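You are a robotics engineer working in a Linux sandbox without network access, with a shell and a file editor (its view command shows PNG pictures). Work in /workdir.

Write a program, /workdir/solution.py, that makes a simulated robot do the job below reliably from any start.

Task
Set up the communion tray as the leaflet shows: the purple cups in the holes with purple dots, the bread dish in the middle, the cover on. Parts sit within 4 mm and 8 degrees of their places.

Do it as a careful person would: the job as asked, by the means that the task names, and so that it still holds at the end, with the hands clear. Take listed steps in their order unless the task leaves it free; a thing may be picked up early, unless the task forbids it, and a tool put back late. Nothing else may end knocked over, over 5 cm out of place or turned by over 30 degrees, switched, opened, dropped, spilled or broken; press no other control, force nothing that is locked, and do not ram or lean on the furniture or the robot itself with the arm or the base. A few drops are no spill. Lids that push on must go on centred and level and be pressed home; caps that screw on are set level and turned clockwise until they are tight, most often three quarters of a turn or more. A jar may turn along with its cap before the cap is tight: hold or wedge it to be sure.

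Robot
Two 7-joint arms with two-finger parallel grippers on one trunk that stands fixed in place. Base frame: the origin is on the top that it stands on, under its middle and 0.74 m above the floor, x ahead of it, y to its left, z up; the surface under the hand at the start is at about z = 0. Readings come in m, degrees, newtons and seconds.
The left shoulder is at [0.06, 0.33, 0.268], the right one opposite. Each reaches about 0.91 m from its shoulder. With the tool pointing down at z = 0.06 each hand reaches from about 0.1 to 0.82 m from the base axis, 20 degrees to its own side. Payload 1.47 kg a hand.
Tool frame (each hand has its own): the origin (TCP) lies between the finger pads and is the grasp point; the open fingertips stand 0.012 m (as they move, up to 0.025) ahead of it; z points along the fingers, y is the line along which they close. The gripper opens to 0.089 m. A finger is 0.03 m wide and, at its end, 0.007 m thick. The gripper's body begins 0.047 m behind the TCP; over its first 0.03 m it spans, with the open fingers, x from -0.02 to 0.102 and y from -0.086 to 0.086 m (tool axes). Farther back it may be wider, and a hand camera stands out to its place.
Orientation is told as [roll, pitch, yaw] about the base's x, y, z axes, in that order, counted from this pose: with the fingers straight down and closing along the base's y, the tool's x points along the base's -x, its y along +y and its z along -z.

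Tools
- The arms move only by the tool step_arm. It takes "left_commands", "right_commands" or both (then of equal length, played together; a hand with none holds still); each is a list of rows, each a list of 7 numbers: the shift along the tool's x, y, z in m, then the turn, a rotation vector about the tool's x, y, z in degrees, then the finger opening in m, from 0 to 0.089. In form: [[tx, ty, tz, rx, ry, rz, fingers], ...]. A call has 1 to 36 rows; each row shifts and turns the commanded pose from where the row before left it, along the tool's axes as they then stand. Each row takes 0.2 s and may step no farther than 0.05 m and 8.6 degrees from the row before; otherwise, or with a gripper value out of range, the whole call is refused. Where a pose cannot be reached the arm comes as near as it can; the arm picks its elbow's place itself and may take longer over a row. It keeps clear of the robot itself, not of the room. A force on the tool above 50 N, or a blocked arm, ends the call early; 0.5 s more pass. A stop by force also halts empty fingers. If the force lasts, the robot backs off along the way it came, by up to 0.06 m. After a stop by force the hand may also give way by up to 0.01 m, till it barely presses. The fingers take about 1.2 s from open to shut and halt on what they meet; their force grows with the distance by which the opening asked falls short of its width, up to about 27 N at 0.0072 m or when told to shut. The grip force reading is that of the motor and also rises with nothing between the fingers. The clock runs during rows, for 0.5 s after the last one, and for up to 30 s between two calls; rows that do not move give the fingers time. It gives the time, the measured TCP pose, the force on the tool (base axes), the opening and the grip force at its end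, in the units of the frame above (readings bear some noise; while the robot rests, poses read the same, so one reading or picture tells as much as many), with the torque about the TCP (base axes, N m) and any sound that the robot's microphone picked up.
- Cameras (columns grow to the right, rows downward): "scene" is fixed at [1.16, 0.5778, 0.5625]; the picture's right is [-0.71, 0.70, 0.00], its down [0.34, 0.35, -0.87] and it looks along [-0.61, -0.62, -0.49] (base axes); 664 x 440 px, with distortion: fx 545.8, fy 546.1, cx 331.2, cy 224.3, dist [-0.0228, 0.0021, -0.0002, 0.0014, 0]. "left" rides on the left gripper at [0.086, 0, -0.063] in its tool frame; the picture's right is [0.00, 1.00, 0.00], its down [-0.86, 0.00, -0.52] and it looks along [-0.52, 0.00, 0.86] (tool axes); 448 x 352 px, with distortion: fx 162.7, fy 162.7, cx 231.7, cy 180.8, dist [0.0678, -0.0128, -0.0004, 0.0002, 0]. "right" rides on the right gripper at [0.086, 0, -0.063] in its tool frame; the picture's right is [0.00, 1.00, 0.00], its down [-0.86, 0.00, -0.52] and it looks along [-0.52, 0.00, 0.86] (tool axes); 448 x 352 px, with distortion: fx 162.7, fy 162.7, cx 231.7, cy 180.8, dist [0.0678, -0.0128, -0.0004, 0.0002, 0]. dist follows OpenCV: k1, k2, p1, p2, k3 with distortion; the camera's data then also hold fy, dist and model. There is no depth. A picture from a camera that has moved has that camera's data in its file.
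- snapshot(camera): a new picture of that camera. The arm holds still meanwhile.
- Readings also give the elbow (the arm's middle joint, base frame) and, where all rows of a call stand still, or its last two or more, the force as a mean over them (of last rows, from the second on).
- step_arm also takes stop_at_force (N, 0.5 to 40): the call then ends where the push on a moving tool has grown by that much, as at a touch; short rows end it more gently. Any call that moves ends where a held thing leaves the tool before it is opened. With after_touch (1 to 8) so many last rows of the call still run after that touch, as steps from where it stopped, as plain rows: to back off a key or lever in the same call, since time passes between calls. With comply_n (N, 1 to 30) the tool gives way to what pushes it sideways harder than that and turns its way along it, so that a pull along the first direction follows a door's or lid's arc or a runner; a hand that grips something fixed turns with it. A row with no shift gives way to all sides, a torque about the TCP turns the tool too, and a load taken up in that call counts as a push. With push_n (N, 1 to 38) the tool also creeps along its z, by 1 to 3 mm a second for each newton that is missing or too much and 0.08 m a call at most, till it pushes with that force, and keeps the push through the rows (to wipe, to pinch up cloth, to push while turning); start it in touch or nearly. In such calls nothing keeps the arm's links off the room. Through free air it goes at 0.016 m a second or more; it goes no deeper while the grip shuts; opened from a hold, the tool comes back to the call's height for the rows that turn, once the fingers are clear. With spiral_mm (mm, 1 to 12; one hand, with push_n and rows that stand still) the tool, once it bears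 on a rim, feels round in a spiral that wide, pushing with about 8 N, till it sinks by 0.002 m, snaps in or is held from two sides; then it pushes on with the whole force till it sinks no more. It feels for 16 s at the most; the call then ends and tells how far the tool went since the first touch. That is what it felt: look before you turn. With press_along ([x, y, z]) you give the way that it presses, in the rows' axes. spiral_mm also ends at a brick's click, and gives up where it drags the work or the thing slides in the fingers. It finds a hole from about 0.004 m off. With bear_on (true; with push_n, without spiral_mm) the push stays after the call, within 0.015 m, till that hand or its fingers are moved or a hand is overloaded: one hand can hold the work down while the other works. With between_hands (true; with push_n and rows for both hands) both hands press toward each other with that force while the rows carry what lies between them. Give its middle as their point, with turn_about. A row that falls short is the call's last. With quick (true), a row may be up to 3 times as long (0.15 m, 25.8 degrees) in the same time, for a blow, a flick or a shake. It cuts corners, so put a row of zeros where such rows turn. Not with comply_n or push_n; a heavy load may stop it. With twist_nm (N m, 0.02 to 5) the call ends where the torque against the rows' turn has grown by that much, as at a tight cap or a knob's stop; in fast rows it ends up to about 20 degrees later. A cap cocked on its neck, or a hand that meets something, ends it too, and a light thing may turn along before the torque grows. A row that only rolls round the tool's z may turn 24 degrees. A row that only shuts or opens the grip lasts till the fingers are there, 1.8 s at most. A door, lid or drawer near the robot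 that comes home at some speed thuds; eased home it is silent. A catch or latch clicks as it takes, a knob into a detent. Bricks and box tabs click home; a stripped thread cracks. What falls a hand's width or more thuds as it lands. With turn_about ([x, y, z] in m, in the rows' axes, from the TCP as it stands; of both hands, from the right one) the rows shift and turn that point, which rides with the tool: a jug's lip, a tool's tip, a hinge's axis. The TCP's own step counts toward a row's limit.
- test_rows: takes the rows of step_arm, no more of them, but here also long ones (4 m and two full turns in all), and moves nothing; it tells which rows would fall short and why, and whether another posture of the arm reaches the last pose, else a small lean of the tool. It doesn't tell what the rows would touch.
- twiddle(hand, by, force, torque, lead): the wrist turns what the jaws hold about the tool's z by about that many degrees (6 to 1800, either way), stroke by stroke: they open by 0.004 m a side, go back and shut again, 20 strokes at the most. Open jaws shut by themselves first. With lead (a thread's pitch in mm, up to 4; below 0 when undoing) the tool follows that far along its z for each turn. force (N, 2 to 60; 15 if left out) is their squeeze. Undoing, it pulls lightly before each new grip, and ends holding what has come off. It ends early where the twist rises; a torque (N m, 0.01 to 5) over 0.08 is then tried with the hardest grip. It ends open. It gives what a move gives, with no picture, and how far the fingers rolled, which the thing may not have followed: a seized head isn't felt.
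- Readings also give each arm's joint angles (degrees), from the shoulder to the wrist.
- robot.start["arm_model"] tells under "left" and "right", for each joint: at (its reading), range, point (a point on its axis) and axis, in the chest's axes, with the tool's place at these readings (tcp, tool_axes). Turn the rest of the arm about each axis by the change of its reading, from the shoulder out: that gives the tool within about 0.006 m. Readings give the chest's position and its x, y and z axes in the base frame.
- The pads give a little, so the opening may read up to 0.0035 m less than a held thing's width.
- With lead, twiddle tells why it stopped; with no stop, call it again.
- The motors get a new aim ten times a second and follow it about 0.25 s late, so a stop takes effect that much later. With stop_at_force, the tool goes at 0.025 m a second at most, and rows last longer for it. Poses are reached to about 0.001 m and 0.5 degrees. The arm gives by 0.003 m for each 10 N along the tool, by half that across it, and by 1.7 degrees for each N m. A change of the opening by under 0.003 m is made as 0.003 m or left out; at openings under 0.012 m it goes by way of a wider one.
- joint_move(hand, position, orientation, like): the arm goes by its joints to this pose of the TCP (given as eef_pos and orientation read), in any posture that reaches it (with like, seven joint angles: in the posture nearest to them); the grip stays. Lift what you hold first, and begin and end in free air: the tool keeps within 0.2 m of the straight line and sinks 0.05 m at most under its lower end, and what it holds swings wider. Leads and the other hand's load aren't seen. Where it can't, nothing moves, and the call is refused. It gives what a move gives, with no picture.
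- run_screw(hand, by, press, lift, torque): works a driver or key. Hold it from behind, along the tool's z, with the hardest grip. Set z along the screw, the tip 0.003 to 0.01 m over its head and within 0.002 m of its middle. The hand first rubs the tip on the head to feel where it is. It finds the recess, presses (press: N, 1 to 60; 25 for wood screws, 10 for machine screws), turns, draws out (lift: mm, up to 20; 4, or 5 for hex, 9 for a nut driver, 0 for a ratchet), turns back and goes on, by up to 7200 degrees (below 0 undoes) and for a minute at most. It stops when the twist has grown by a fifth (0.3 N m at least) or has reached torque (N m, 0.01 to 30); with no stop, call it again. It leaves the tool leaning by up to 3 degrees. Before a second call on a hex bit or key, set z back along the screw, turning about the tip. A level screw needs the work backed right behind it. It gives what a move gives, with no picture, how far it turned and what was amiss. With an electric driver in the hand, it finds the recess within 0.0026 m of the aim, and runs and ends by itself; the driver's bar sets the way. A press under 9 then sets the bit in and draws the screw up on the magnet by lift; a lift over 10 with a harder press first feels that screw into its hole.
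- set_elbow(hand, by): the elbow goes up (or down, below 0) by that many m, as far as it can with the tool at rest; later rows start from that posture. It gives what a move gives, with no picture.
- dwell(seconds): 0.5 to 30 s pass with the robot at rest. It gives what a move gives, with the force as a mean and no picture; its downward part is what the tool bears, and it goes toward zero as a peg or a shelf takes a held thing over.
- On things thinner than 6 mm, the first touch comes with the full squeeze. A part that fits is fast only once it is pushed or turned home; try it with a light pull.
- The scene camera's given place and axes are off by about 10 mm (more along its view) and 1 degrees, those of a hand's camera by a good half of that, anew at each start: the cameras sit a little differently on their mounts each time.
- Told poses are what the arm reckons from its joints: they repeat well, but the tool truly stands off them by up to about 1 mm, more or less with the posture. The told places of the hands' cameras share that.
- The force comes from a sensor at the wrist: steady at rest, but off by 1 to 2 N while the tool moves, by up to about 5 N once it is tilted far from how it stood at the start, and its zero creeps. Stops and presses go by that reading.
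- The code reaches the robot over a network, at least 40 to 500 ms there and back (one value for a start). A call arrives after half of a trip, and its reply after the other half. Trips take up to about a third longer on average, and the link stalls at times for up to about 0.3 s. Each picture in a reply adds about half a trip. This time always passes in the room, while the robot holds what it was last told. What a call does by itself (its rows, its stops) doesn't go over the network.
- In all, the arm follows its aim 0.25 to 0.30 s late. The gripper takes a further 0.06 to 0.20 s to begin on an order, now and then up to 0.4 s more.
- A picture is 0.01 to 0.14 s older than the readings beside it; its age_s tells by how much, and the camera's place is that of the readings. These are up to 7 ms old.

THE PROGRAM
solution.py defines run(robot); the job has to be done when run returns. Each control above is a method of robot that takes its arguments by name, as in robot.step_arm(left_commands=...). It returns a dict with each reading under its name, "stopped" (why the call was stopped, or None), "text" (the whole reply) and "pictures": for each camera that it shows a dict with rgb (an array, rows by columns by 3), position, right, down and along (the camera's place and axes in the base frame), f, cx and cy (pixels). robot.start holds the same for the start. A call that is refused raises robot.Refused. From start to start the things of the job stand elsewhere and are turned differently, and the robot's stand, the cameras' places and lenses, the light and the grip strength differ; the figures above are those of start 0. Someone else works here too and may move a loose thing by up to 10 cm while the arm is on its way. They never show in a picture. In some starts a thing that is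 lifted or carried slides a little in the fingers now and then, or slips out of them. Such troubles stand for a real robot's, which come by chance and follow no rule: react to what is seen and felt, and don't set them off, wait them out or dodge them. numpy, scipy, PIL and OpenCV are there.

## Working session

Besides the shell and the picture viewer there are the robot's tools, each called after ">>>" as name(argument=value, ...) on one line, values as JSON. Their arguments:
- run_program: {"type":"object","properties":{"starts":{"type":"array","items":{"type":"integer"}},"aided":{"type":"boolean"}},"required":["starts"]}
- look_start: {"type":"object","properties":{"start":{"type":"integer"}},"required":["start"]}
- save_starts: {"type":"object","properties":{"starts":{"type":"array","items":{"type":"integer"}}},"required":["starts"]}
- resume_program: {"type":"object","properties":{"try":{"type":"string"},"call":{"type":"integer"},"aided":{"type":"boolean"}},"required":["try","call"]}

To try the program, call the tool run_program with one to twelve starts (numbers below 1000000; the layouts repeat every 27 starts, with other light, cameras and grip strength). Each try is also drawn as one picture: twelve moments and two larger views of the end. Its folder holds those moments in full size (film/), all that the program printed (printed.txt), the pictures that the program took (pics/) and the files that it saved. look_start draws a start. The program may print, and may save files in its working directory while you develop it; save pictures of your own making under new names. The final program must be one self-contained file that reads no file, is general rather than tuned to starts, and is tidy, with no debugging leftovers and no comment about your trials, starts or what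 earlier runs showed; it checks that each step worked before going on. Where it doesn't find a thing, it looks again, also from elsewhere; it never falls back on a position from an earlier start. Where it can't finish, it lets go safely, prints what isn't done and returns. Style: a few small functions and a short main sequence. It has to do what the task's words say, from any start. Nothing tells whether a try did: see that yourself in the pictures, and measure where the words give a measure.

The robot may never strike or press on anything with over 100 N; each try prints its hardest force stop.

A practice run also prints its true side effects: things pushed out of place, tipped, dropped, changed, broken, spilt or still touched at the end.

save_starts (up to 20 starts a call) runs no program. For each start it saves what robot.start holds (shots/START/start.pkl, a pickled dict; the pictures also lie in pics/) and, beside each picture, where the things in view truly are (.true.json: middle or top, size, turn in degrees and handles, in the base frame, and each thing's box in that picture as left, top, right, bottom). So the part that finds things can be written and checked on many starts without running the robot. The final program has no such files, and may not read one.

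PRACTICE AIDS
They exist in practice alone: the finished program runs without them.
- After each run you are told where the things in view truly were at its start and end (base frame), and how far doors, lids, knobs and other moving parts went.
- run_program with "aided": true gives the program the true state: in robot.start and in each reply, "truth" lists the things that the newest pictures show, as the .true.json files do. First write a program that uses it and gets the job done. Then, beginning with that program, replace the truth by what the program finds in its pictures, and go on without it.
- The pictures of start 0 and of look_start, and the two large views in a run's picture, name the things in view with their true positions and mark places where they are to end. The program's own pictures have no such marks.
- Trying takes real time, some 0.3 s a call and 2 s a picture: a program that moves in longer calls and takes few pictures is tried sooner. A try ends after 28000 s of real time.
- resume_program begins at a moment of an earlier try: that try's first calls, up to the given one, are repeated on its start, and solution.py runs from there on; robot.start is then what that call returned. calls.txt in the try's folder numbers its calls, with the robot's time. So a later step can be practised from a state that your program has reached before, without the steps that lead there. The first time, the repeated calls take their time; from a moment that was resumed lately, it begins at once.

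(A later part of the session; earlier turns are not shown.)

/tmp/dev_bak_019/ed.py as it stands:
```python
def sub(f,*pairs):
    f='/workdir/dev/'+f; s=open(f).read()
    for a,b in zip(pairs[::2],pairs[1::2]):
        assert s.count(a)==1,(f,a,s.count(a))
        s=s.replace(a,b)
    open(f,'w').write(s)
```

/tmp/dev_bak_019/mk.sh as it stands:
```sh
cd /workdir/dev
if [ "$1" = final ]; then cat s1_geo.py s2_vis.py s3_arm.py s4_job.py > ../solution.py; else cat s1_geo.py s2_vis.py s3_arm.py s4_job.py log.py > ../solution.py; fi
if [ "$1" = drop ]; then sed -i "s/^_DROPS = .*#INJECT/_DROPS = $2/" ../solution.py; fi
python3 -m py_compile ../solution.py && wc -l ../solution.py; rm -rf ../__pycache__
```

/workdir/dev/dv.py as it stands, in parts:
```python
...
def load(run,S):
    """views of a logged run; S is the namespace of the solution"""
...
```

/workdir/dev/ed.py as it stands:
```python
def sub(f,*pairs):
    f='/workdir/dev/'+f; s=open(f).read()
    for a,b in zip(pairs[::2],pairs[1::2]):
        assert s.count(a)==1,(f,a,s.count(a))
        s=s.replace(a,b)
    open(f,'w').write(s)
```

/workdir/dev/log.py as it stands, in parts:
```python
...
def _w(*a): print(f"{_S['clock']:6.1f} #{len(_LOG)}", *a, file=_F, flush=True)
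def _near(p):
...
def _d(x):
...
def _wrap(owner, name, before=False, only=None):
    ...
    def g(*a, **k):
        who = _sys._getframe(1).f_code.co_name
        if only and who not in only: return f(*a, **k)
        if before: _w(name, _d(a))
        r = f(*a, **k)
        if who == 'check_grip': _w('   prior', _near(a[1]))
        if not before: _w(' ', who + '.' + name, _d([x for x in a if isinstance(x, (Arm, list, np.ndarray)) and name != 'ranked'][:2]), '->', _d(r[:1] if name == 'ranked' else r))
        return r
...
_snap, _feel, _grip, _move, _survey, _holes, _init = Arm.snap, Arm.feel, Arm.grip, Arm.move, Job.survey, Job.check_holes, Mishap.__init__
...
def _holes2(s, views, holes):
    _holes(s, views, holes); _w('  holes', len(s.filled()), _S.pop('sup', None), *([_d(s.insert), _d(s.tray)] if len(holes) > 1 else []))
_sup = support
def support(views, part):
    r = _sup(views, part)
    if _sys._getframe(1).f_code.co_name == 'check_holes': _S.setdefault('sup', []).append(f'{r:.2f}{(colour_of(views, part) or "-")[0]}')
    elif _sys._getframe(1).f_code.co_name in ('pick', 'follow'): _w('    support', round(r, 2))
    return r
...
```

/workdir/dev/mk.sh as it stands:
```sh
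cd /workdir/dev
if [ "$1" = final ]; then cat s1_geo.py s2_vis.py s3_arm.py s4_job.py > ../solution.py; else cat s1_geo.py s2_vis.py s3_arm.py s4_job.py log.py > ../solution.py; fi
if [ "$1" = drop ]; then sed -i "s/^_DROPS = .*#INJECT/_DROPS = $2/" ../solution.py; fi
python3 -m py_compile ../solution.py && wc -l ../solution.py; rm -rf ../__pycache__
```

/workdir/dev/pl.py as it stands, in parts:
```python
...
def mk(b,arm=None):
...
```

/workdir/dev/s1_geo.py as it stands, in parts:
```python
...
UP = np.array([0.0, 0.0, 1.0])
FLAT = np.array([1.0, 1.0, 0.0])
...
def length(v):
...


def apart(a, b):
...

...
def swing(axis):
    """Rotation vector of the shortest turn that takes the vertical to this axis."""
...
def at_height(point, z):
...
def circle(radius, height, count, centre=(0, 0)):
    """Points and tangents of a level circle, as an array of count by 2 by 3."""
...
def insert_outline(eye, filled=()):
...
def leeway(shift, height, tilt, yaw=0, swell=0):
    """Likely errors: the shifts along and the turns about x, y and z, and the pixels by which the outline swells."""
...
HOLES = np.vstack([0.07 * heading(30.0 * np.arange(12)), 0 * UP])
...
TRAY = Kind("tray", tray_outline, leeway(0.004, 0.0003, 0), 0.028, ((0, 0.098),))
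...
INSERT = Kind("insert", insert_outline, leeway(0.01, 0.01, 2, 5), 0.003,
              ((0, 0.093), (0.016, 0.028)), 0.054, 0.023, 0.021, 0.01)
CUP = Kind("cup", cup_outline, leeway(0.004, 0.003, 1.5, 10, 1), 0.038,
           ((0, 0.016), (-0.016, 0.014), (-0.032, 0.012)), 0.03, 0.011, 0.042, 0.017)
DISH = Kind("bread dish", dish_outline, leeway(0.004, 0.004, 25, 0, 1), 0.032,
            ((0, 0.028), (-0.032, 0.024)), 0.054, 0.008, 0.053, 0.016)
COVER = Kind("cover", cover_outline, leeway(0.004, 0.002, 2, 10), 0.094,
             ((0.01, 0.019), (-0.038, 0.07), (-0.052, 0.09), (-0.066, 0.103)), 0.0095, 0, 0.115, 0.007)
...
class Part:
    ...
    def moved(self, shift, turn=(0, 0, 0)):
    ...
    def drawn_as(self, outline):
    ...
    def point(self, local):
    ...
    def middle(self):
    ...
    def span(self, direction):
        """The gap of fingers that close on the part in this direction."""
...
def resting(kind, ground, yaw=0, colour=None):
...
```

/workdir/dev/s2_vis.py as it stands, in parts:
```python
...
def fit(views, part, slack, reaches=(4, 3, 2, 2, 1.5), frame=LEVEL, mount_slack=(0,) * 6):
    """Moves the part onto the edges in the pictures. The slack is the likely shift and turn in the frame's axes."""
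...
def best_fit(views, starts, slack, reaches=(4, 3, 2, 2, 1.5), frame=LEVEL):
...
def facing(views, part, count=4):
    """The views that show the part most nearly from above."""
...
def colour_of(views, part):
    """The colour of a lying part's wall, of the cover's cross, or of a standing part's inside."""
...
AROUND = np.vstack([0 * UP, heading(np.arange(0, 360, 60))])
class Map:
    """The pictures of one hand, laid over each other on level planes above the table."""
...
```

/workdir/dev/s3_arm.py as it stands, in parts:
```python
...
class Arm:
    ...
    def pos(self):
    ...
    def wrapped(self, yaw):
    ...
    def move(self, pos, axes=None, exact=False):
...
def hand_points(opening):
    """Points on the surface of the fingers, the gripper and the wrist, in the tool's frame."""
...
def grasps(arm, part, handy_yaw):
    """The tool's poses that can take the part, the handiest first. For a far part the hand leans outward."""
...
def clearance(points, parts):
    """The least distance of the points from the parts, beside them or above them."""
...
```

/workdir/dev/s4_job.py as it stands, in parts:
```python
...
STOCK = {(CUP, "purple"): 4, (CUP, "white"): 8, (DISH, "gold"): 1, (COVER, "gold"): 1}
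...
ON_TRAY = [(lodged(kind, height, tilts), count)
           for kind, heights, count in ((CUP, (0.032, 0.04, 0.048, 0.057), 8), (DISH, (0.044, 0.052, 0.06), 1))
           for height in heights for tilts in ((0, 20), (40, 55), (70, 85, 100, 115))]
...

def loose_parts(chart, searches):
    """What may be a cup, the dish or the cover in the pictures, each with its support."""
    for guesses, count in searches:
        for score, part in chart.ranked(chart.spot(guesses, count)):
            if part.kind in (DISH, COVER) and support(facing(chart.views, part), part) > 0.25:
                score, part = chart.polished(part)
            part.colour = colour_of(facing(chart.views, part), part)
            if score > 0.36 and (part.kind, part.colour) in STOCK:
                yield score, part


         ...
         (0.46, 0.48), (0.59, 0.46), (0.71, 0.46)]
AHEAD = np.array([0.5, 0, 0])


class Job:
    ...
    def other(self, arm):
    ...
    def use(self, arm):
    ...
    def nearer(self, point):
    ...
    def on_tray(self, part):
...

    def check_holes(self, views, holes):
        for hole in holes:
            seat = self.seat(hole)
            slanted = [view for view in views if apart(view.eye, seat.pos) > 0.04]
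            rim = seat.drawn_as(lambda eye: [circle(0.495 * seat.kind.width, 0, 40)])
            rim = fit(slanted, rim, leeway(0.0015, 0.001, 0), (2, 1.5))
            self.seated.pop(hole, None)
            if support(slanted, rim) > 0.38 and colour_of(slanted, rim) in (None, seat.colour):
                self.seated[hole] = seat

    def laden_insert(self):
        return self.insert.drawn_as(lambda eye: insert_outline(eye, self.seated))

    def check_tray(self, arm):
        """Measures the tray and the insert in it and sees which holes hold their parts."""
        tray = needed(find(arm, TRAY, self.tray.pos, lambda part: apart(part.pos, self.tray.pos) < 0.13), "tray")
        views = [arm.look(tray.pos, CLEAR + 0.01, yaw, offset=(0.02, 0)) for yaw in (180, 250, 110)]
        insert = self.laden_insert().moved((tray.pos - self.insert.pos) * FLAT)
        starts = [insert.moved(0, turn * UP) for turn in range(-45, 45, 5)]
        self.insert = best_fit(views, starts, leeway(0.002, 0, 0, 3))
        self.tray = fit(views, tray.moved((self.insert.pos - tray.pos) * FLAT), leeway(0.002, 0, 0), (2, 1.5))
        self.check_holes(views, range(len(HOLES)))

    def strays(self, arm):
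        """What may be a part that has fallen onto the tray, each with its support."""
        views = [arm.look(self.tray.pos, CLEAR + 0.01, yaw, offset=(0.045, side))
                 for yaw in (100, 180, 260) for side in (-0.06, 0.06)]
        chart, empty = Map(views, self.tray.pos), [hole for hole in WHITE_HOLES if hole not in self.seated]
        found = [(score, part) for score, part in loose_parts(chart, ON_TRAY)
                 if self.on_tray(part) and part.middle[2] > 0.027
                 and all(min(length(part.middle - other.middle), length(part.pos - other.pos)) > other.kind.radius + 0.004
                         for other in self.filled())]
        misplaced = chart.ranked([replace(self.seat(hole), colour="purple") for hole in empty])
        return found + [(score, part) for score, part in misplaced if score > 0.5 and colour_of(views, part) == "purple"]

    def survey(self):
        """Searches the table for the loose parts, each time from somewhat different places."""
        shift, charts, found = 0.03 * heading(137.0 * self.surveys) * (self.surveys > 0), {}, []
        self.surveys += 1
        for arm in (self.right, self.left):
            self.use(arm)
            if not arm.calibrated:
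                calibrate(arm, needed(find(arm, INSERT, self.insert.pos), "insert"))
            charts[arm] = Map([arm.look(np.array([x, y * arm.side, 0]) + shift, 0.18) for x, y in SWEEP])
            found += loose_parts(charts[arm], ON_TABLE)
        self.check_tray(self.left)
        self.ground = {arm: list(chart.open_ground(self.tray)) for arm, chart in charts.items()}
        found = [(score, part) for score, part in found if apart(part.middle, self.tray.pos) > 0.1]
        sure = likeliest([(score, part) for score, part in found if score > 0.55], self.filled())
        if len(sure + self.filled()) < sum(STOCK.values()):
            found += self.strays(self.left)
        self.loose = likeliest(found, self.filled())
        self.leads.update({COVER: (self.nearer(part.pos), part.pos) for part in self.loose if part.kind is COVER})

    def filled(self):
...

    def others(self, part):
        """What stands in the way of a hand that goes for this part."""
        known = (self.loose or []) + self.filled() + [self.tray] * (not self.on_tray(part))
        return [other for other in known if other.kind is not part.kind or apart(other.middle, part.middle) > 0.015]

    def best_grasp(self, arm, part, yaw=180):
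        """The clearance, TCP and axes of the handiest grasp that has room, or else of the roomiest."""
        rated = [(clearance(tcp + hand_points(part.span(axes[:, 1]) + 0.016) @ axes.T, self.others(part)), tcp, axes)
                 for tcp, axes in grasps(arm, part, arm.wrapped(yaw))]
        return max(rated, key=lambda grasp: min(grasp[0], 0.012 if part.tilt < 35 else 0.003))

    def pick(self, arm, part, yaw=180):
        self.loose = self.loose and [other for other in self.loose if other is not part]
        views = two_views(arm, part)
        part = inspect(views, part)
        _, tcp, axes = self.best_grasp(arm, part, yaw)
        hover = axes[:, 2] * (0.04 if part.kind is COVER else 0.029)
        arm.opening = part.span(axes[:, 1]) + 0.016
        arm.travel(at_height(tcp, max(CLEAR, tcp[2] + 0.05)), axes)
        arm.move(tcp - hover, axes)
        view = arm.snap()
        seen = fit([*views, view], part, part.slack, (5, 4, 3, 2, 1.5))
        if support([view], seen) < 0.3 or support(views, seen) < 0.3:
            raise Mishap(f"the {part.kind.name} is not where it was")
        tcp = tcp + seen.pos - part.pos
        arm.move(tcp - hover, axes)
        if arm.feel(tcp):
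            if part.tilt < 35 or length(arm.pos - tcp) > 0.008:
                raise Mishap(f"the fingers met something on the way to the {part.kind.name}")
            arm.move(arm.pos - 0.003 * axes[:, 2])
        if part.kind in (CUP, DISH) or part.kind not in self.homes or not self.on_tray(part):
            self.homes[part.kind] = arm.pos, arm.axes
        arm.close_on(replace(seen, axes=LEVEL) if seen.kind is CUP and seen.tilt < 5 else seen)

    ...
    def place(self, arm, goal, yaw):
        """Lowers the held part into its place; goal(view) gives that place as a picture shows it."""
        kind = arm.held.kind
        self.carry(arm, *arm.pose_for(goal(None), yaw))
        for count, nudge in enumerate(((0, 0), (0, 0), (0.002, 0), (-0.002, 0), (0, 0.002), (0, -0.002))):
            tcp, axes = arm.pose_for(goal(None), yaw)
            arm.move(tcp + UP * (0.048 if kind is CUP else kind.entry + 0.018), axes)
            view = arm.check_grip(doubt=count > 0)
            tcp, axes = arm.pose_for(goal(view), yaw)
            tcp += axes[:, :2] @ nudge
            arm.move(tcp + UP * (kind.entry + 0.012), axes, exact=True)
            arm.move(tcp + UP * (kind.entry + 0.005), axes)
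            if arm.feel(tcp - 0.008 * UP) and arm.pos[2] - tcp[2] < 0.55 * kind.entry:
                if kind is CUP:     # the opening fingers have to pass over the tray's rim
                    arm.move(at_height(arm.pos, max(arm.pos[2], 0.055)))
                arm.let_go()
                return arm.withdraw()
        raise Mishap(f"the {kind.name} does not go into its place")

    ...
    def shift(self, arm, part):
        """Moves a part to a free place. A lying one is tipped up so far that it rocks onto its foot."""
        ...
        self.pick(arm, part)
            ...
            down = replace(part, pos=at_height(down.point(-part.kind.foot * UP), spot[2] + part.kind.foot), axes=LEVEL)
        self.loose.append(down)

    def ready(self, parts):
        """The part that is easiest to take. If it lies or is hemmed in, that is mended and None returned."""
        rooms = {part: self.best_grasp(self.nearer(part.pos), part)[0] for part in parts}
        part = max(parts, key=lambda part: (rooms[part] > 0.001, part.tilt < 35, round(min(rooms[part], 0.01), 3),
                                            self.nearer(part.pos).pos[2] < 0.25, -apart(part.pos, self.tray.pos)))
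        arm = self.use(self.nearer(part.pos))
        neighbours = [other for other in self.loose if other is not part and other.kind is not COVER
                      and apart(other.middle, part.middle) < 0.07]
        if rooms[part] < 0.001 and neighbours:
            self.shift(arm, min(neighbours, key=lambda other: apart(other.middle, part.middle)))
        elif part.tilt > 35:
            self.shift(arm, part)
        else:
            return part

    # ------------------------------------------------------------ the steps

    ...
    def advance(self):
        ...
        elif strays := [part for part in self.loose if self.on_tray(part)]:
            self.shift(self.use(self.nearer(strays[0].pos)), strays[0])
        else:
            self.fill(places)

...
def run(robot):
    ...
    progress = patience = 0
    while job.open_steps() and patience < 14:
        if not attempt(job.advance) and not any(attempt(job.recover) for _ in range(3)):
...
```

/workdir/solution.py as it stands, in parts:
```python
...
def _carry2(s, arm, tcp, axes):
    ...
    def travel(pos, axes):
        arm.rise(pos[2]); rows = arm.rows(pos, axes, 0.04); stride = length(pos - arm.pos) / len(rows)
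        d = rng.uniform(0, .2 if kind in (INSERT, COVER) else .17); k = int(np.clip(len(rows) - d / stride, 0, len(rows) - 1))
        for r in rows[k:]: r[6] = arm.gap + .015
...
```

```bash
cd /workdir/dev; python3 - <<'E'
from ed import sub
s=open('s4_job.py').read()
a=s.index("    def check_holes(self, views, holes):"); b=s.index("    def laden_insert(self):")
old_ch=s[a:b]
a=s.index("        chart, empty = Map(views, self.tray.pos)"); b=s.index("    def survey(self):")
old_st=s[a:b]
a=s.index("    def others(self, part):"); b=s.index("    def pick(self")
old_ot=s[a:b]
a=s.index("    def ready(self, parts):"); b=s.index("    # ------------------------------------------------------------ the steps")
old_rd=s[a:b]
sub('s4_job.py',
old_ch,'''    def check_holes(self, views, holes):
        """Sees which of these holes hold their parts. Returns what is askew or in a wrong hole, with its support."""
        misfits = []
        for hole in holes:
            seat = self.seat(hole)
            score, part = occupant([view for view in views if apart(view.eye, seat.pos) > 0.04], seat)
            self.seated.pop(hole, None)
            if score > 0.38 and part.tilt < 8 and part.colour == seat.colour:
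                self.seated[hole] = seat
            elif score > 0.45 and (part.kind, part.colour) in STOCK:
                misfits.append((score, part))
        return misfits

''',
'''        self.check_holes(views, range(len(HOLES)))
''','''        return self.check_holes(views, range(len(HOLES)))
''',
old_st,'''        return [(score, part) for score, part in loose_parts(Map(views, self.tray.pos), ON_TRAY)
                if score > 0.45 and self.on_tray(part) and part.middle[2] > 0.027
                and all(length(part.middle - other.pos) > other.kind.radius for other in self.filled())]

''',
'''        self.check_tray(self.left)
        self.ground''','''        misfits = self.check_tray(self.left)
        self.ground''',
'''        found = [(score, part) for score, part in found if apart(part.middle, self.tray.pos) > 0.1]
''','''        found = [(score, part) for score, part in found if apart(part.middle, self.tray.pos) > 0.1] + misfits
''',
'''def loose_parts(chart, searches):''','''def occupant(views, seat):
    """What is seen in a part's seat, upright or jammed askew, with the support for its rim."""
    rim = seat.drawn_as(lambda eye: [circle(0.495 * seat.kind.width, 0, 40)])
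    tipped = [rim.moved(0.006 * way, swing(0.006 * way + 0.02 * UP)) for way in AROUND[1:]]
    part = fit(views, rim, leeway(0.0015, 0.001, 0), (2, 1.5))
    askew = best_fit(views, tipped, leeway(0.0015, 0.001, 4), (3, 2, 1.5))
    if support(views, askew) > max(support(views, part) + 0.2, 0.9 - support(views, part)):
        part = askew
    return support(views, part), replace(part, kind=seat.kind, colour=colour_of(views, part) or seat.colour)


def loose_parts(chart, searches):''',
old_ot,'''    def others(self, part):
        """What stands in the way of a hand that goes for this part."""
        known = (self.loose or []) + self.filled() + [self.on_tray(part) and self.insert or self.tray]
        return [other for other in known if other.kind is not part.kind or apart(other.middle, part.middle) > 0.015]

    def best_grasp(self, arm, part, yaw=180, ignored=()):
        """The clearance, TCP and axes of the handiest grasp that has room, or else of the roomiest."""
        others, rated = [other for other in self.others(part) if other not in ignored], []
        for tcp, axes in grasps(arm, part, arm.wrapped(yaw)):
            if part.kind is CUP and self.on_tray(part):
                tcp = at_height(tcp, max(tcp[2], OVER_RIM))
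            rated.append((clearance(tcp + hand_points(part.span(axes[:, 1]) + 0.016) @ axes.T, others), tcp, axes))
        return max(rated, key=lambda grasp: min(grasp[0], 0.012 if part.tilt < 35 else 0.003))

''',
'''                if kind is CUP:     # the opening fingers have to pass over the tray's rim
                    arm.move(at_height(arm.pos, max(arm.pos[2], 0.055)))
''','''                if kind is CUP:
                    arm.move(at_height(arm.pos, max(arm.pos[2], OVER_RIM)))
''',
'''AHEAD = np.array([0.5, 0, 0])
''','''AHEAD = np.array([0.5, 0, 0])
OVER_RIM = 0.055    # at this height of the TCP the opening fingers pass over the tray's rim
''',
old_rd,'''    def ready(self, parts):
        """The part that is easiest to take. If it lies, is hemmed in or has strayed, that is mended instead."""
        rooms = {part: self.best_grasp(self.nearer(part.pos), part)[0] for part in parts}
        part = max(parts, key=lambda part: (rooms[part] > 0.001, part.tilt < 35, round(min(rooms[part], 0.01), 3),
                                            self.nearer(part.pos).pos[2] < 0.25, -apart(part.pos, self.tray.pos)))
        arm = self.use(self.nearer(part.pos))
        near = [other for other in self.others(part)
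                if other.kind in (CUP, DISH) and apart(other.middle, part.middle) < 0.07]
        if rooms[part] < 0.001 and self.best_grasp(arm, part, ignored=near)[0] > rooms[part] + 0.001:
            self.shift(arm, min(near, key=lambda other: apart(other.middle, part.middle)))
        elif part.tilt > 35 or self.on_tray(part):
            self.shift(arm, part)
        else:
            return part

''',
'''            self.shift(self.use(self.nearer(strays[0].pos)), strays[0])
''','''            self.ready(strays)
''',
'''        self.loose.append(down)
''','''        self.loose = None if self.on_tray(part) else self.loose + [down]
''',
'''            if part.tilt < 35 or length(arm.pos - tcp) > 0.008:
''','''            if length(arm.pos - tcp) > (0.008 if part.tilt > 35 else 0.004 * self.on_tray(part)):
''',
'patience < 14','patience < 20')
sub('log.py',
"if who == 'check_grip': _w('   prior', _near(a[1]))","if who == 'check_grip' and name == 'fit': _w('   prior', _near(a[1]))",
"    _holes(s, views, holes); _w(","    r = _holes(s, views, holes); _w(",
"if len(holes) > 1 else []))\n","if len(holes) > 1 else []), 'MISFITS ' + _d(r) if r else ''); return r\n_occ = occupant\ndef occupant(views, seat):\n    r = _occ(views, seat); _S.setdefault('sup', []).append(f'{r[0]:.2f}{r[1].colour[0]}'); return r\n",
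"""    if _sys._getframe(1).f_code.co_name == 'check_holes': _S.setdefault('sup', []).append(f'{r:.2f}{(colour_of(views, part) or "-")[0]}')
    elif _sys""","    if _sys")
E
cat > u43.py <<'E'
exec(open('/workdir/dev/pl2.py').read()); cv2.setNumThreads(1)
TR={0:(.454,.012,.030,42),1:(.454,.012,.030,42),7:(.417,.007,.034,84),8:(.417,.007,.034,84),12:(.536,.037,.032,68),13:(.545,-.085,.031,48),14:(.545,-.085,.031,48),17:(.609,-.044,.031,56),20:(.447,-.141,.032,59),23:(.525,.031,.034,85),27:(.492,.036,.032,95),6:None,19:None,28:None}
if sys.argv[1]=='19':
    CS=pickle.load(open('cases19.pkl','rb')); CS=[dict(CS[i],t=t and np.array(t[:3]),i=i) for i,t in TR.items()]
else:
    CS=pickle.load(open('cases20.pkl','rb')); CS=[dict(c,i=i,t=next((np.array(o['centre']) for o in c['truth'] if o['tilt']>3),None)) for i,c in enumerate(CS) if 'views' in c and i not in(2,3,4,5,22,23,24)]
for c in CS:
    V=[mk(b) for b in c['views']]; j=Job.__new__(Job); j.insert=resting(INSERT,.018,c['yaw']).moved(c['ins']*FLAT); j.tray=resting(TRAY,0).moved(c['ins']*FLAT); j.seated={}
    mis=j.check_holes([mk(b) for b in c['check']] if 'check' in c else V,range(13))
    it=iter(V*2); t0=time.process_time(); F=sorted(j.strays(NS(look=lambda *a,**k:next(it)))+mis,key=lambda x:-x[0]); t=c['t']
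    d=lambda s,p:f"{s:.2f} {p.colour} z{p.middle[2]:.3f} r{apart(p.middle,j.insert.pos):.3f} t{p.tilt:.0f}"
    good=[(s,p) for s,p in F if t is not None and length(p.middle-t)<.012]; bad=[(s,p) for s,p in F if t is None or length(p.middle-t)>.02]
    print(c['i'],len(j.seated),f'{time.process_time()-t0:.0f}s',t,[d(*g) for g in good[:1]],good and ((good[0][1].middle-t)*1000).round(1),'| bad',[d(*g) for g in bad[:2]],len(mis),flush=True)
E
python3 u43.py 19 > /tmp/a1.txt & python3 u43.py 20; wait; cat /tmp/a1.txt
```

```text
1 4 9s [ 0.542 -0.079  0.033] ['0.67 white z0.034 r0.058 t83'] [1.5 1.  0.6] | bad ['0.61 purple z0.028 r0.079 t35', '0.61 purple z0.028 r0.078 t39'] 0
6 4 9s [ 0.542 -0.079  0.033] ['0.67 white z0.034 r0.058 t84'] [1.6 1.  0.6] | bad ['0.57 purple z0.030 r0.078 t37', '0.56 purple z0.028 r0.080 t37'] 0
7 4 9s [ 0.542 -0.079  0.033] ['0.67 white z0.034 r0.058 t84'] [1.5 1.1 0.6] | bad ['0.60 purple z0.028 r0.078 t39', '0.59 purple z0.028 r0.079 t36'] 0
20 4 8s [0.575 0.027 0.031] ['0.63 white z0.029 r0.076 t51'] [-0.1  0.9 -1.6] | bad ['0.67 purple z0.027 r0.078 t31', '0.49 purple z0.029 r0.056 t40'] 0
21 4 8s [0.575 0.027 0.031] ['0.58 white z0.029 r0.076 t52'] [-0.6  0.9 -1.8] | bad ['0.65 purple z0.027 r0.064 t26', '0.62 purple z0.029 r0.079 t36'] 0
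25 4 8s [0.576 0.027 0.031] ['0.65 white z0.030 r0.076 t51'] [-0.8  0.4 -1. ] | bad ['0.51 purple z0.028 r0.057 t41'] 0
30 6 9s None [] [] | bad ['0.62 purple z0.028 r0.079 t39', '0.47 white z0.032 r0.077 t38'] 0
31 11 8s [ 0.463 -0.104  0.055] ['0.83 gold z0.053 r0.030 t7'] [ 0.6  1.1 -2.3] | bad ['0.65 white z0.029 r0.079 t37'] 0
37 11 10s [ 0.38  -0.077  0.025] ['0.82 purple z0.023 r0.069 t18'] [ 0.6  1.  -1.7] | bad ['0.79 white z0.023 r0.071 t14', '0.66 white z0.028 r0.078 t36'] 2
43 4 8s None [] [] | bad ['0.62 purple z0.028 r0.079 t38', '0.61 purple z0.027 r0.080 t39'] 0
0 1 8s [0.454 0.012 0.03 ] ['0.54 purple z0.029 r0.075 t37'] [ 1.4  0.6 -0.5] | bad ['0.53 white z0.028 r0.072 t40', '0.47 purple z0.029 r0.078 t37'] 0
1 1 7s [0.454 0.012 0.03 ] ['0.56 purple z0.030 r0.075 t36'] [ 1.8  0.4 -0.1] | bad ['0.47 white z0.031 r0.068 t18', '0.46 white z0.033 r0.073 t71'] 0
7 3 7s [0.417 0.007 0.034] ['0.73 purple z0.034 r0.051 t85'] [0.5 0.1 0.1] | bad ['0.49 purple z0.030 r0.058 t41'] 0
8 3 8s [0.417 0.007 0.034] ['0.72 purple z0.035 r0.050 t85'] [ 1.1 -0.1  1. ] | bad ['0.52 purple z0.030 r0.059 t41'] 0
12 1 8s [0.536 0.037 0.032] ['0.66 purple z0.032 r0.064 t69'] [-0.3 -0.3 -0.3] | bad ['0.54 white z0.029 r0.073 t38', '0.45 white z0.030 r0.068 t20'] 0
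13 2 8s [ 0.545 -0.085  0.031] ['0.67 purple z0.031 r0.065 t50'] [-0.9  0.7  0.3] | bad ['0.49 purple z0.031 r0.078 t35', '0.48 white z0.031 r0.075 t68'] 0
14 2 8s [ 0.545 -0.085  0.031] ['0.58 purple z0.033 r0.065 t52'] [-0.8  0.3  1.6] | bad ['0.50 white z0.029 r0.074 t67', '0.49 white z0.031 r0.074 t68'] 0
17 3 7s [ 0.609 -0.044  0.031] ['0.69 purple z0.031 r0.071 t58'] [-0.5 -0.3  0.2] | bad ['0.50 purple z0.031 r0.056 t27', '0.47 white z0.031 r0.075 t65'] 0
20 1 9s [ 0.447 -0.141  0.032] ['0.62 purple z0.031 r0.064 t60'] [ 1.4  1.2 -0.6] | bad [] 0
23 0 7s [0.525 0.031 0.034] ['0.73 purple z0.035 r0.064 t84'] [0.2 0.1 1.2] | bad ['0.52 white z0.029 r0.073 t44', '0.47 white z0.033 r0.074 t68'] 0
27 0 8s [0.492 0.036 0.032] ['0.67 purple z0.033 r0.069 t94'] [-0.   0.5  0.7] | bad ['0.53 white z0.028 r0.076 t42', '0.48 white z0.029 r0.074 t73'] 0
6 0 9s None [] [] | bad ['0.58 white z0.027 r0.070 t19', '0.58 white z0.030 r0.075 t67'] 0
19 1 8s None [] [] | bad ['0.49 white z0.028 r0.070 t19', '0.46 white z0.034 r0.068 t17'] 0
28 3 8s None [] [] | bad ['0.53 white z0.028 r0.076 t64', '0.53 purple z0.028 r0.059 t23'] 0
```

```bash
cd /workdir/dev; python3 - <<'E'
s=open('u43.py').read()
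s=s.replace('''    d=lambda s,p:f"{s:.2f} {p.colour} z{p.middle[2]:.3f} r{apart(p.middle,j.insert.pos):.3f} t{p.tilt:.0f}"''','''    def d(s,p):
        h=int(np.argmin(apart(j.insert.point(HOLES[:12]),p.middle))); ring=j.insert.drawn_as(lambda eye:[insert_outline(eye,j.seated)[1+h]])
        W=facing(V,p); ring=fit(W,ring,leeway(.001,0,0),(2,1.5))
        return f"{s:.2f} {p.colour[0]} t{p.tilt:.0f} {'F' if h in j.seated else 'E'}{support(W,ring):.2f}/{apart(j.insert.point(HOLES[h]),p.middle)*1000:.0f}"''').replace("bad[:2]","bad[:5]")
open('u44.py','w').write(s)
E
python3 u44.py 19 > /tmp/a1.txt & python3 u44.py 20; wait; cat /tmp/a1.txt
```

```text
1 4 8s [ 0.542 -0.079  0.033] ['0.67 w t83 E0.32/14'] [1.5 1.  0.6] | bad ['0.61 p t35 F0.82/11', '0.61 p t39 F0.88/8', '0.56 p t41 F0.82/10', '0.52 p t36 F0.81/11', '0.51 p t41 F0.88/13'] 0
6 4 9s [ 0.542 -0.079  0.033] ['0.67 w t84 E0.32/15'] [1.6 1.  0.6] | bad ['0.57 p t37 F0.80/10', '0.56 p t37 F0.81/10', '0.56 p t34 F0.88/11', '0.51 p t39 F0.88/13'] 0
7 4 8s [ 0.542 -0.079  0.033] ['0.67 w t84 E0.33/15'] [1.5 1.1 0.6] | bad ['0.60 p t39 F0.88/8', '0.59 p t36 F0.81/11', '0.50 p t40 F0.88/13'] 0
20 4 8s [0.575 0.027 0.031] ['0.63 w t51 E0.38/7'] [-0.1  0.9 -1.6] | bad ['0.67 p t31 F0.84/9', '0.49 p t40 F0.89/14'] 0
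21 4 8s [0.575 0.027 0.031] ['0.58 w t52 E0.41/6'] [-0.6  0.9 -1.8] | bad ['0.65 p t26 F0.89/8', '0.62 p t36 F0.84/10', '0.49 p t40 F0.89/13'] 0
25 4 8s [0.576 0.027 0.031] ['0.65 w t51 E0.39/6'] [-0.8  0.4 -1. ] | bad ['0.51 p t41 F0.89/13'] 0
30 6 9s None [] [] | bad ['0.62 p t39 F0.89/9', '0.47 w t38 F0.80/13'] 0
31 11 8s [ 0.463 -0.104  0.055] ['0.83 g t7 F0.45/40'] [ 0.6  1.1 -2.3] | bad ['0.65 w t37 F0.79/10'] 0
37 11 9s [ 0.38  -0.077  0.025] ['0.82 p t18 E0.54/1'] [ 0.6  1.  -1.7] | bad ['0.79 w t14 E0.35/3', '0.66 w t36 F0.81/8', '0.65 w t25 F0.74/7', '0.57 w t40 F0.79/11'] 2
43 4 8s None [] [] | bad ['0.62 p t38 F0.84/9', '0.61 p t39 F0.82/10', '0.50 p t39 F0.87/14'] 0
0 1 7s [0.454 0.012 0.03 ] ['0.54 p t37 E0.46/6'] [ 1.4  0.6 -0.5] | bad ['0.53 w t40 E0.82/3', '0.47 p t37 F0.84/12', '0.47 w t17 E0.91/3', '0.47 w t69 E0.86/10'] 0
1 1 7s [0.454 0.012 0.03 ] ['0.56 p t36 E0.49/5'] [ 1.8  0.4 -0.1] | bad ['0.47 w t18 E0.91/3', '0.46 w t71 E0.83/10', '0.45 w t51 E0.82/2', '0.45 p t37 F0.83/13'] 0
7 3 7s [0.417 0.007 0.034] ['0.73 p t85 E0.46/23'] [0.5 0.1 0.1] | bad ['0.49 p t41 F0.88/12'] 0
8 3 8s [0.417 0.007 0.034] ['0.72 p t85 E0.46/24'] [ 1.1 -0.1  1. ] | bad ['0.52 p t41 F0.89/11'] 0
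12 1 8s [0.536 0.037 0.032] ['0.66 p t69 E0.46/6'] [-0.3 -0.3 -0.3] | bad ['0.54 w t38 E0.90/3', '0.45 w t20 E0.89/3'] 0
13 2 7s [ 0.545 -0.085  0.031] ['0.67 p t50 E0.48/6'] [-0.9  0.7  0.3] | bad ['0.49 p t35 F0.88/13', '0.48 w t68 E0.86/9', '0.45 w t69 E0.90/11'] 0
14 2 8s [ 0.545 -0.085  0.031] ['0.58 p t52 E0.50/6'] [-0.8  0.3  1.6] | bad ['0.50 w t67 E0.90/11', '0.49 w t68 E0.85/9', '0.46 w t61 E0.90/9', '0.46 w t64 E0.85/7'] 0
17 3 7s [ 0.609 -0.044  0.031] ['0.69 p t58 E0.61/6'] [-0.5 -0.3  0.2] | bad ['0.50 p t27 F0.77/14', '0.47 w t65 E0.85/9', '0.47 w t59 E0.85/8', '0.46 p t100 F0.77/14'] 0
20 1 8s [ 0.447 -0.141  0.032] ['0.62 p t60 E0.52/6'] [ 1.4  1.2 -0.6] | bad [] 0
23 0 7s [0.525 0.031 0.034] ['0.73 p t84 E0.48/14'] [0.2 0.1 1.2] | bad ['0.52 w t44 E0.90/4', '0.47 w t68 E0.86/9', '0.47 w t70 E0.90/9', '0.45 w t61 E0.86/7'] 0
27 0 7s [0.492 0.036 0.032] ['0.67 p t94 E0.10/9'] [-0.   0.5  0.7] | bad ['0.53 w t42 E0.62/6', '0.48 w t73 E0.91/10'] 0
6 0 8s None [] [] | bad ['0.58 w t19 E0.89/1', '0.58 w t67 E0.89/10', '0.57 w t56 E0.89/8', '0.55 w t43 E0.89/3', '0.49 w t66 E0.89/7'] 0
19 1 7s None [] [] | bad ['0.49 w t19 E0.89/1', '0.46 w t17 E0.93/3'] 0
28 3 7s None [] [] | bad ['0.53 w t64 E0.81/11', '0.53 p t23 F0.83/11', '0.51 p t26 F0.83/12', '0.51 w t62 E0.81/10', '0.48 p t39 F0.83/12'] 0
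```

```bash
cd /workdir/dev; python3 - <<'E'
from ed import sub
sub('s4_job.py',
'''        return [(score, part) for score, part in loose_parts(Map(views, self.tray.pos), ON_TRAY)
                if score > 0.45 and self.on_tray(part) and part.middle[2] > 0.027
                and all(length(part.middle - other.pos) > other.kind.radius for other in self.filled())]
''','''        uncovered = [self.seat(hole).pos for hole in range(12) if self.plainly_seen(views, hole)]
        return [(score, part) for score, part in loose_parts(Map(views, self.tray.pos), ON_TRAY)
                if score > 0.45 and self.on_tray(part) and part.middle[2] > 0.027
                and all(apart(part.middle, place) > 0.018 for place in uncovered)]
''',
'''    def strays(self, arm):
''','''    def plainly_seen(self, views, hole):
        """Whether nothing lies over this hole, or over the cup in it."""
        views = facing(views, self.seat(hole))
        ring = self.insert.drawn_as(lambda eye: [insert_outline(eye, self.seated)[1 + hole]])
        return support(views, fit(views, ring, leeway(0.001, 0, 0), (2, 1.5))) > 0.68

    def strays(self, arm):
''')
E
python3 u43.py 19 > /tmp/a1.txt & python3 u43.py 20; wait; cat /tmp/a1.txt;  sh mk.sh drop "{'purple':(.4,2),'white':(.5,3),'bread dish':(.7,1),'cover':(.8,2)}"; sed -i 's/rng.uniform(0, .2 if kind in (INSERT, COVER) else .17)/rng.uniform(0, .2 if kind in (INSERT, COVER) else .11)/' ../solution.py
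```

```text
1 4 8s [ 0.542 -0.079  0.033] ['0.67 white z0.034 r0.058 t83'] [1.5 1.  0.6] | bad [] 0
6 4 8s [ 0.542 -0.079  0.033] ['0.67 white z0.034 r0.058 t84'] [1.6 1.  0.6] | bad [] 0
7 4 8s [ 0.542 -0.079  0.033] ['0.67 white z0.034 r0.058 t84'] [1.5 1.1 0.6] | bad [] 0
20 4 8s [0.575 0.027 0.031] ['0.63 white z0.029 r0.076 t51'] [-0.1  0.9 -1.6] | bad [] 0
21 4 9s [0.575 0.027 0.031] ['0.58 white z0.029 r0.076 t52'] [-0.6  0.9 -1.8] | bad [] 0
25 4 8s [0.576 0.027 0.031] ['0.65 white z0.030 r0.076 t51'] [-0.8  0.4 -1. ] | bad [] 0
30 6 8s None [] [] | bad [] 0
31 11 8s [ 0.463 -0.104  0.055] ['0.83 gold z0.053 r0.030 t7'] [ 0.6  1.1 -2.3] | bad [] 0
37 11 9s [ 0.38  -0.077  0.025] ['0.82 purple z0.023 r0.069 t18'] [ 0.6  1.  -1.7] | bad ['0.85 gold z0.035 r0.001 t1', '0.80 gold z0.037 r0.003 t8'] 2
43 4 8s None [] [] | bad [] 0
0 1 7s [0.454 0.012 0.03 ] ['0.54 purple z0.029 r0.075 t37'] [ 1.4  0.6 -0.5] | bad [] 0
1 1 7s [0.454 0.012 0.03 ] ['0.56 purple z0.030 r0.075 t36'] [ 1.8  0.4 -0.1] | bad [] 0
7 3 7s [0.417 0.007 0.034] ['0.73 purple z0.034 r0.051 t85'] [0.5 0.1 0.1] | bad [] 0
8 3 8s [0.417 0.007 0.034] ['0.72 purple z0.035 r0.050 t85'] [ 1.1 -0.1  1. ] | bad [] 0
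12 1 8s [0.536 0.037 0.032] ['0.66 purple z0.032 r0.064 t69'] [-0.3 -0.3 -0.3] | bad [] 0
13 2 7s [ 0.545 -0.085  0.031] ['0.67 purple z0.031 r0.065 t50'] [-0.9  0.7  0.3] | bad ['0.51 purple z0.028 r0.070 t1', '0.50 purple z0.034 r0.078 t35'] 0
14 2 7s [ 0.545 -0.085  0.031] ['0.58 purple z0.033 r0.065 t52'] [-0.8  0.3  1.6] | bad ['0.51 purple z0.029 r0.070 t2', '0.49 purple z0.034 r0.074 t18'] 0
17 3 7s [ 0.609 -0.044  0.031] ['0.69 purple z0.031 r0.071 t58'] [-0.5 -0.3  0.2] | bad [] 0
20 1 8s [ 0.447 -0.141  0.032] ['0.62 purple z0.031 r0.064 t60'] [ 1.4  1.2 -0.6] | bad [] 0
23 0 7s [0.525 0.031 0.034] ['0.73 purple z0.035 r0.064 t84'] [0.2 0.1 1.2] | bad [] 0
27 0 7s [0.492 0.036 0.032] ['0.67 purple z0.033 r0.069 t94'] [-0.   0.5  0.7] | bad ['0.53 white z0.028 r0.076 t42'] 0
6 0 8s None [] [] | bad [] 0
19 1 7s None [] [] | bad [] 0
28 3 7s None [] [] | bad [] 0
1289 ../solution.py
```

```bash
cd /workdir/dev; python3 - <<'E'
from ed import sub
sub('s4_job.py',
'''                and all(apart(part.middle, place) > 0.018 for place in uncovered)]
''','''                and all(apart(part.middle, place) > 0.018 for place in uncovered)
                and all(length(part.middle - other.middle) > 0.018 for other in self.filled())]
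''')
sub('log.py','rng.uniform(0, .2 if kind in (INSERT, COVER) else .17)','rng.uniform(0, .2 if kind in (INSERT, COVER) else .11)')
E
sh mk.sh drop "{'purple':(.4,2),'white':(.5,3),'bread dish':(.7,1),'cover':(.8,2)}"
```

```text
1290 ../solution.py
```

>>> run_program(starts=[0,1,4,6,7,10], aided=true)

```text
start 0: the program ran to its end; ended at 1998 s after 1387 calls; force stops 0; side effects: none; picture: runs/021_start0/film.png
truly, at the start (base frame, m): communion tray middle [0.52, -0.025, 0.014], turned 172.0 degrees; cup insert middle [0.442, -0.394, 0.015], turned -49.0 degrees; communion cup middle [0.668, -0.259, 0.025], turned 90.0 degrees; communion cup middle [0.668, -0.192, 0.025], turned 90.0 degrees; communion cup middle [0.677, -0.345, 0.025], turned 89.0 degrees; communion cup middle [0.604, -0.325, 0.025], turned 90.0 degrees; communion cup middle [0.604, -0.192, 0.025], turned 90.0 degrees; communion cup middle [0.604, -0.259, 0.025], turned 90.0 degrees; communion cup middle [0.654, 0.314, 0.025], turned -92.0 degrees; communion cup middle [0.665, 0.138, 0.025], turned 90.0 degrees; communion cup middle [0.731, 0.223, 0.012], turned 84.0 degrees; communion cup middle [0.601, 0.138, 0.025], turned 90.0 degrees; communion cup middle [0.601, 0.205, 0.025], turned 90.0 degrees; communion cup middle [0.601, 0.271, 0.025], turned 90.0 degrees; bread dish middle [0.669, -0.439, 0.02], turned -75.0 degrees; tray cover middle [0.462, 0.238, 0.058], turned 90.0 degrees
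truly, at the end (base frame, m): communion tray middle [0.52, -0.025, 0.014], turned 172.0 degrees; tray cover middle [0.52, -0.026, 0.073], turned 90.0 degrees; drain board middle [0.528, -0.292, 0.003], turned 90.0 degrees; drain board middle [0.525, 0.238, 0.003], turned 90.0 degrees
Not as planned: dropped.
Not as planned: dropped.
Not as planned: dropped.
Not as planned: dropped.
Not as planned: the cup is not where it was.
Not as planned: dropped.
Not as planned: dropped.
The cover does not sit right and is taken off again.
Not as planned: a part has left its place.
Not as planned: dropped.
The cover does not sit right and is taken off again.
The tray is set up.

start 1: the program ran to its end; ended at 1497 s after 947 calls; force stops 0; side effects: none; picture: runs/021_start1/film.png
truly, at the start (base frame, m): communion tray middle [0.529, -0.011, 0.014], turned 99.0 degrees; cup insert middle [0.463, -0.298, 0.015], turned 90.0 degrees; communion cup middle [0.665, -0.265, 0.025], turned 90.0 degrees; communion cup middle [0.689, -0.195, 0.025], turned -161.0 degrees; communion cup middle [0.61, -0.33, 0.025], turned 66.0 degrees; communion cup middle [0.529, -0.463, 0.013], turned -9.0 degrees; communion cup middle [0.601, -0.198, 0.025], turned 90.0 degrees; communion cup middle [0.601, -0.265, 0.025], turned 90.0 degrees; communion cup middle [0.666, 0.287, 0.025], turned 89.0 degrees; communion cup middle [0.64, 0.148, 0.025], turned 29.0 degrees; communion cup middle [0.662, 0.353, 0.025], turned -157.0 degrees; communion cup middle [0.669, 0.215, 0.025], turned -32.0 degrees; communion cup middle [0.601, 0.222, 0.025], turned 89.0 degrees; communion cup middle [0.602, 0.288, 0.025], turned 89.0 degrees; bread dish middle [0.644, -0.426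, 0.022], turned -61.0 degrees; tray cover middle [0.426, 0.34, 0.057], turned 75.0 degrees
truly, at the end (base frame, m): communion tray middle [0.529, -0.011, 0.014], turned 99.0 degrees; tray cover middle [0.53, -0.011, 0.073], turned -90.0 degrees; drain board middle [0.525, -0.298, 0.003], turned 90.0 degrees; drain board middle [0.526, 0.257, 0.003], turned 89.0 degrees
Not as planned: dropped.
Not as planned: dropped.
Not as planned: the cup is not where it was.
Not as planned: dropped.
Not as planned: dropped.
Not as planned: dropped.
The tray is set up.

start 4: the program ran to its end; ended at 2165 s after 1422 calls; force stops 0; side effects: none; picture: runs/021_start4/film.png
truly, at the start (base frame, m): communion tray middle [0.513, -0.028, 0.014], turned 81.0 degrees; cup insert middle [0.425, -0.294, 0.015], turned -5.0 degrees; communion cup middle [0.673, -0.432, 0.025], turned -153.0 degrees; communion cup middle [0.68, -0.233, 0.025], turned 123.0 degrees; communion cup middle [0.662, -0.309, 0.025], turned -141.0 degrees; communion cup middle [0.6, -0.366, 0.025], turned 158.0 degrees; communion cup middle [0.681, -0.367, 0.025], turned 14.0 degrees; communion cup middle [0.601, -0.265, 0.025], turned 90.0 degrees; communion cup middle [0.675, 0.235, 0.025], turned 35.0 degrees; communion cup middle [0.659, 0.154, 0.025], turned 165.0 degrees; communion cup middle [0.629, 0.337, 0.025], turned 175.0 degrees; communion cup middle [0.592, 0.145, 0.025], turned 87.0 degrees; communion cup middle [0.596, 0.212, 0.025], turned 87.0 degrees; communion cup middle [0.6, 0.278, 0.025], turned 87.0 degrees; bread dish middle [0.597, -0.445, 0.02], turned 110.0 degrees; tray cover middle [0.46, 0.253, 0.058], turned 87.0 degrees
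truly, at the end (base frame, m): communion tray middle [0.514, -0.028, 0.014], turned 81.0 degrees; tray cover middle [0.514, -0.028, 0.073], turned -90.0 degrees; drain board middle [0.525, -0.298, 0.003], turned 90.0 degrees; drain board middle [0.523, 0.25, 0.003], turned 87.0 degrees
Not as planned: dropped.
Not as planned: dropped.
Not as planned: dropped.
Not as planned: dropped.
Not as planned: dropped.
Not as planned: dropped.
Not as planned: a part has left its place.
Not as planned: dropped.
The cover does not sit right and is taken off again.
Not as planned: dropped.
The tray is set up.

start 6: the program ran to its end; ended at 2184 s after 1309 calls; force stops 0; side effects: none; picture: runs/021_start6/film.png
truly, at the start (base frame, m): communion tray middle [0.462, -0.041, 0.014], turned 88.0 degrees; cup insert middle [0.439, -0.269, 0.015], turned -92.0 degrees; communion cup middle [0.484, -0.464, 0.019], turned -12.0 degrees; communion cup middle [0.66, -0.196, 0.025], turned 89.0 degrees; communion cup middle [0.676, -0.279, 0.025], turned -156.0 degrees; communion cup middle [0.594, -0.328, 0.025], turned 89.0 degrees; communion cup middle [0.596, -0.195, 0.025], turned 89.0 degrees; communion cup middle [0.595, -0.262, 0.025], turned 89.0 degrees; communion cup middle [0.665, 0.283, 0.025], turned -96.0 degrees; communion cup middle [0.669, 0.161, 0.025], turned 40.0 degrees; communion cup middle [0.655, 0.211, 0.025], turned 93.0 degrees; communion cup middle [0.654, 0.361, 0.025], turned -2.0 degrees; communion cup middle [0.591, 0.208, 0.025], turned 93.0 degrees; communion cup middle [0.588, 0.26, 0.025], turned 6.0 degrees; bread dish middle [0.644, -0.441, 0.02], turned 12.0 degrees; tray cover middle [0.451, 0.233, 0.058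], turned 93.0 degrees
truly, at the end (base frame, m): communion tray middle [0.462, -0.041, 0.014], turned 88.0 degrees; tray cover middle [0.461, -0.042, 0.073], turned 91.0 degrees; drain board middle [0.521, -0.292, 0.003], turned 89.0 degrees; drain board middle [0.514, 0.237, 0.003], turned 93.0 degrees
Not as planned: dropped.
Not as planned: dropped.
Not as planned: dropped.
Not as planned: dropped.
Not as planned: dropped.
Not as planned: dropped.
Not as planned: dropped.
The cover does not sit right and is taken off again.
Not as planned: dropped.
The cover does not sit right and is taken off again.
The tray is set up.

start 7: the program ran to its end; ended at 2831 s after 1526 calls; force stops 0; side effects: none; picture: runs/021_start7/film.png
truly, at the start (base frame, m): communion tray middle [0.539, -0.039, 0.014], turned 3.0 degrees; cup insert middle [0.45, -0.371, 0.015], turned 160.0 degrees; communion cup middle [0.665, -0.265, 0.025], turned 90.0 degrees; communion cup middle [0.665, -0.198, 0.025], turned 90.0 degrees; communion cup middle [0.682, -0.469, 0.019], turned -106.0 degrees; communion cup middle [0.601, -0.331, 0.025], turned 90.0 degrees; communion cup middle [0.58, -0.192, 0.025], turned -95.0 degrees; communion cup middle [0.601, -0.265, 0.025], turned 90.0 degrees; communion cup middle [0.559, 0.147, 0.025], turned 98.0 degrees; communion cup middle [0.667, 0.269, 0.025], turned 51.0 degrees; communion cup middle [0.595, 0.355, 0.025], turned 175.0 degrees; communion cup middle [0.61, 0.142, 0.025], turned 88.0 degrees; communion cup middle [0.612, 0.209, 0.025], turned 88.0 degrees; communion cup middle [0.615, 0.275, 0.025], turned 88.0 degrees; bread dish middle [0.663, -0.397, 0.022], turned -104.0 degrees; tray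 cover middle [0.446, 0.307, 0.058], turned 88.0 degrees
truly, at the end (base frame, m): communion tray middle [0.539, -0.039, 0.014], turned 3.0 degrees; cup insert middle [0.54, -0.04, 0.027], turned 180.0 degrees; communion cup middle [0.47, -0.039, 0.023], turned 14.0 degrees; communion cup middle [0.722, -0.111, 0.013], turned 59.0 degrees; communion cup middle [0.6, -0.074, 0.023], turned -96.0 degrees; communion cup middle [0.54, -0.11, 0.023], turned 94.0 degrees; communion cup middle [0.504, -0.1, 0.023], turned -97.0 degrees; communion cup middle [0.574, -0.1, 0.023], turned 99.0 degrees; communion cup middle [0.539, 0.03, 0.023], turned 96.0 degrees; communion cup middle [0.478, -0.005, 0.023], turned 175.0 degrees; communion cup middle [0.506, 0.021, 0.023], turned 176.0 degrees; communion cup middle [0.61, -0.04, 0.023], turned 86.0 degrees; communion cup middle [0.601, -0.007, 0.023], turned 142.0 degrees; communion cup middle [0.574, 0.021, 0.023], turned 83.0 degrees; bread dish middle [0.663, -0.397, 0.022], turned -104.0 degrees; tray cover middle [0.446, 0.307, 0.058], turned 88.0 degrees
Not as planned: the cup is not where it was.
Not as planned: dropped.
Not as planned: dropped.
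Not as planned: dropped.
Not as planned: dropped.
Not as planned: the fingers met something on the way to the cup.
Not as planned: the fingers met something on the way to the cup.
Not as planned: the fingers met something on the way to the cup.
Not as planned: the fingers met something on the way to the cup.
Not as planned: the fingers met something on the way to the cup.
Not as planned: the fingers met something on the way to the cup.
Not as planned: the fingers met something on the way to the cup.
Not as planned: the fingers met something on the way to the cup.
Not as planned: the fingers met something on the way to the cup.
Not as planned: the fingers met something on the way to the cup.
Not as planned: the fingers met something on the way to the cup.
Not as planned: the fingers met something on the way to the cup.
Not done: the white cups in their holes; the bread dish in the middle; the cover on

start 10: the program ran to its end; ended at 1868 s after 1193 calls; force stops 0; side effects: none; picture: runs/021_start10/film.png
truly, at the start (base frame, m): communion tray middle [0.539, -0.023, 0.014], turned 84.0 degrees; cup insert middle [0.451, -0.301, 0.015], turned 85.0 degrees; communion cup middle [0.655, -0.285, 0.025], turned 85.0 degrees; communion cup middle [0.661, -0.218, 0.025], turned 85.0 degrees; communion cup middle [0.65, -0.35, 0.025], turned 85.0 degrees; communion cup middle [0.586, -0.345, 0.025], turned 85.0 degrees; communion cup middle [0.597, -0.213, 0.025], turned 85.0 degrees; communion cup middle [0.591, -0.279, 0.025], turned 85.0 degrees; communion cup middle [0.725, 0.344, 0.013], turned -67.0 degrees; communion cup middle [0.725, 0.134, 0.013], turned 83.0 degrees; communion cup middle [0.63, 0.349, 0.025], turned -121.0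 degrees; communion cup middle [0.67, 0.202, 0.025], turned -168.0 degrees; communion cup middle [0.601, 0.205, 0.025], turned 90.0 degrees; communion cup middle [0.601, 0.271, 0.025], turned 90.0 degrees; bread dish middle [0.638, -0.425, 0.022], turned -71.0 degrees; tray cover middle [0.462, 0.238, 0.058], turned 90.0 degrees
truly, at the end (base frame, m): communion tray middle [0.539, -0.023, 0.014], turned 84.0 degrees; tray cover middle [0.54, -0.024, 0.073], turned -90.0 degrees; drain board middle [0.513, -0.306, 0.003], turned 85.0 degrees; drain board middle [0.525, 0.238, 0.003], turned 90.0 degrees
Not as planned: dropped.
Not as planned: dropped.
Not as planned: dropped.
Not as planned: dropped.
Not as planned: dropped.
Not as planned: dropped.
The tray is set up.
```

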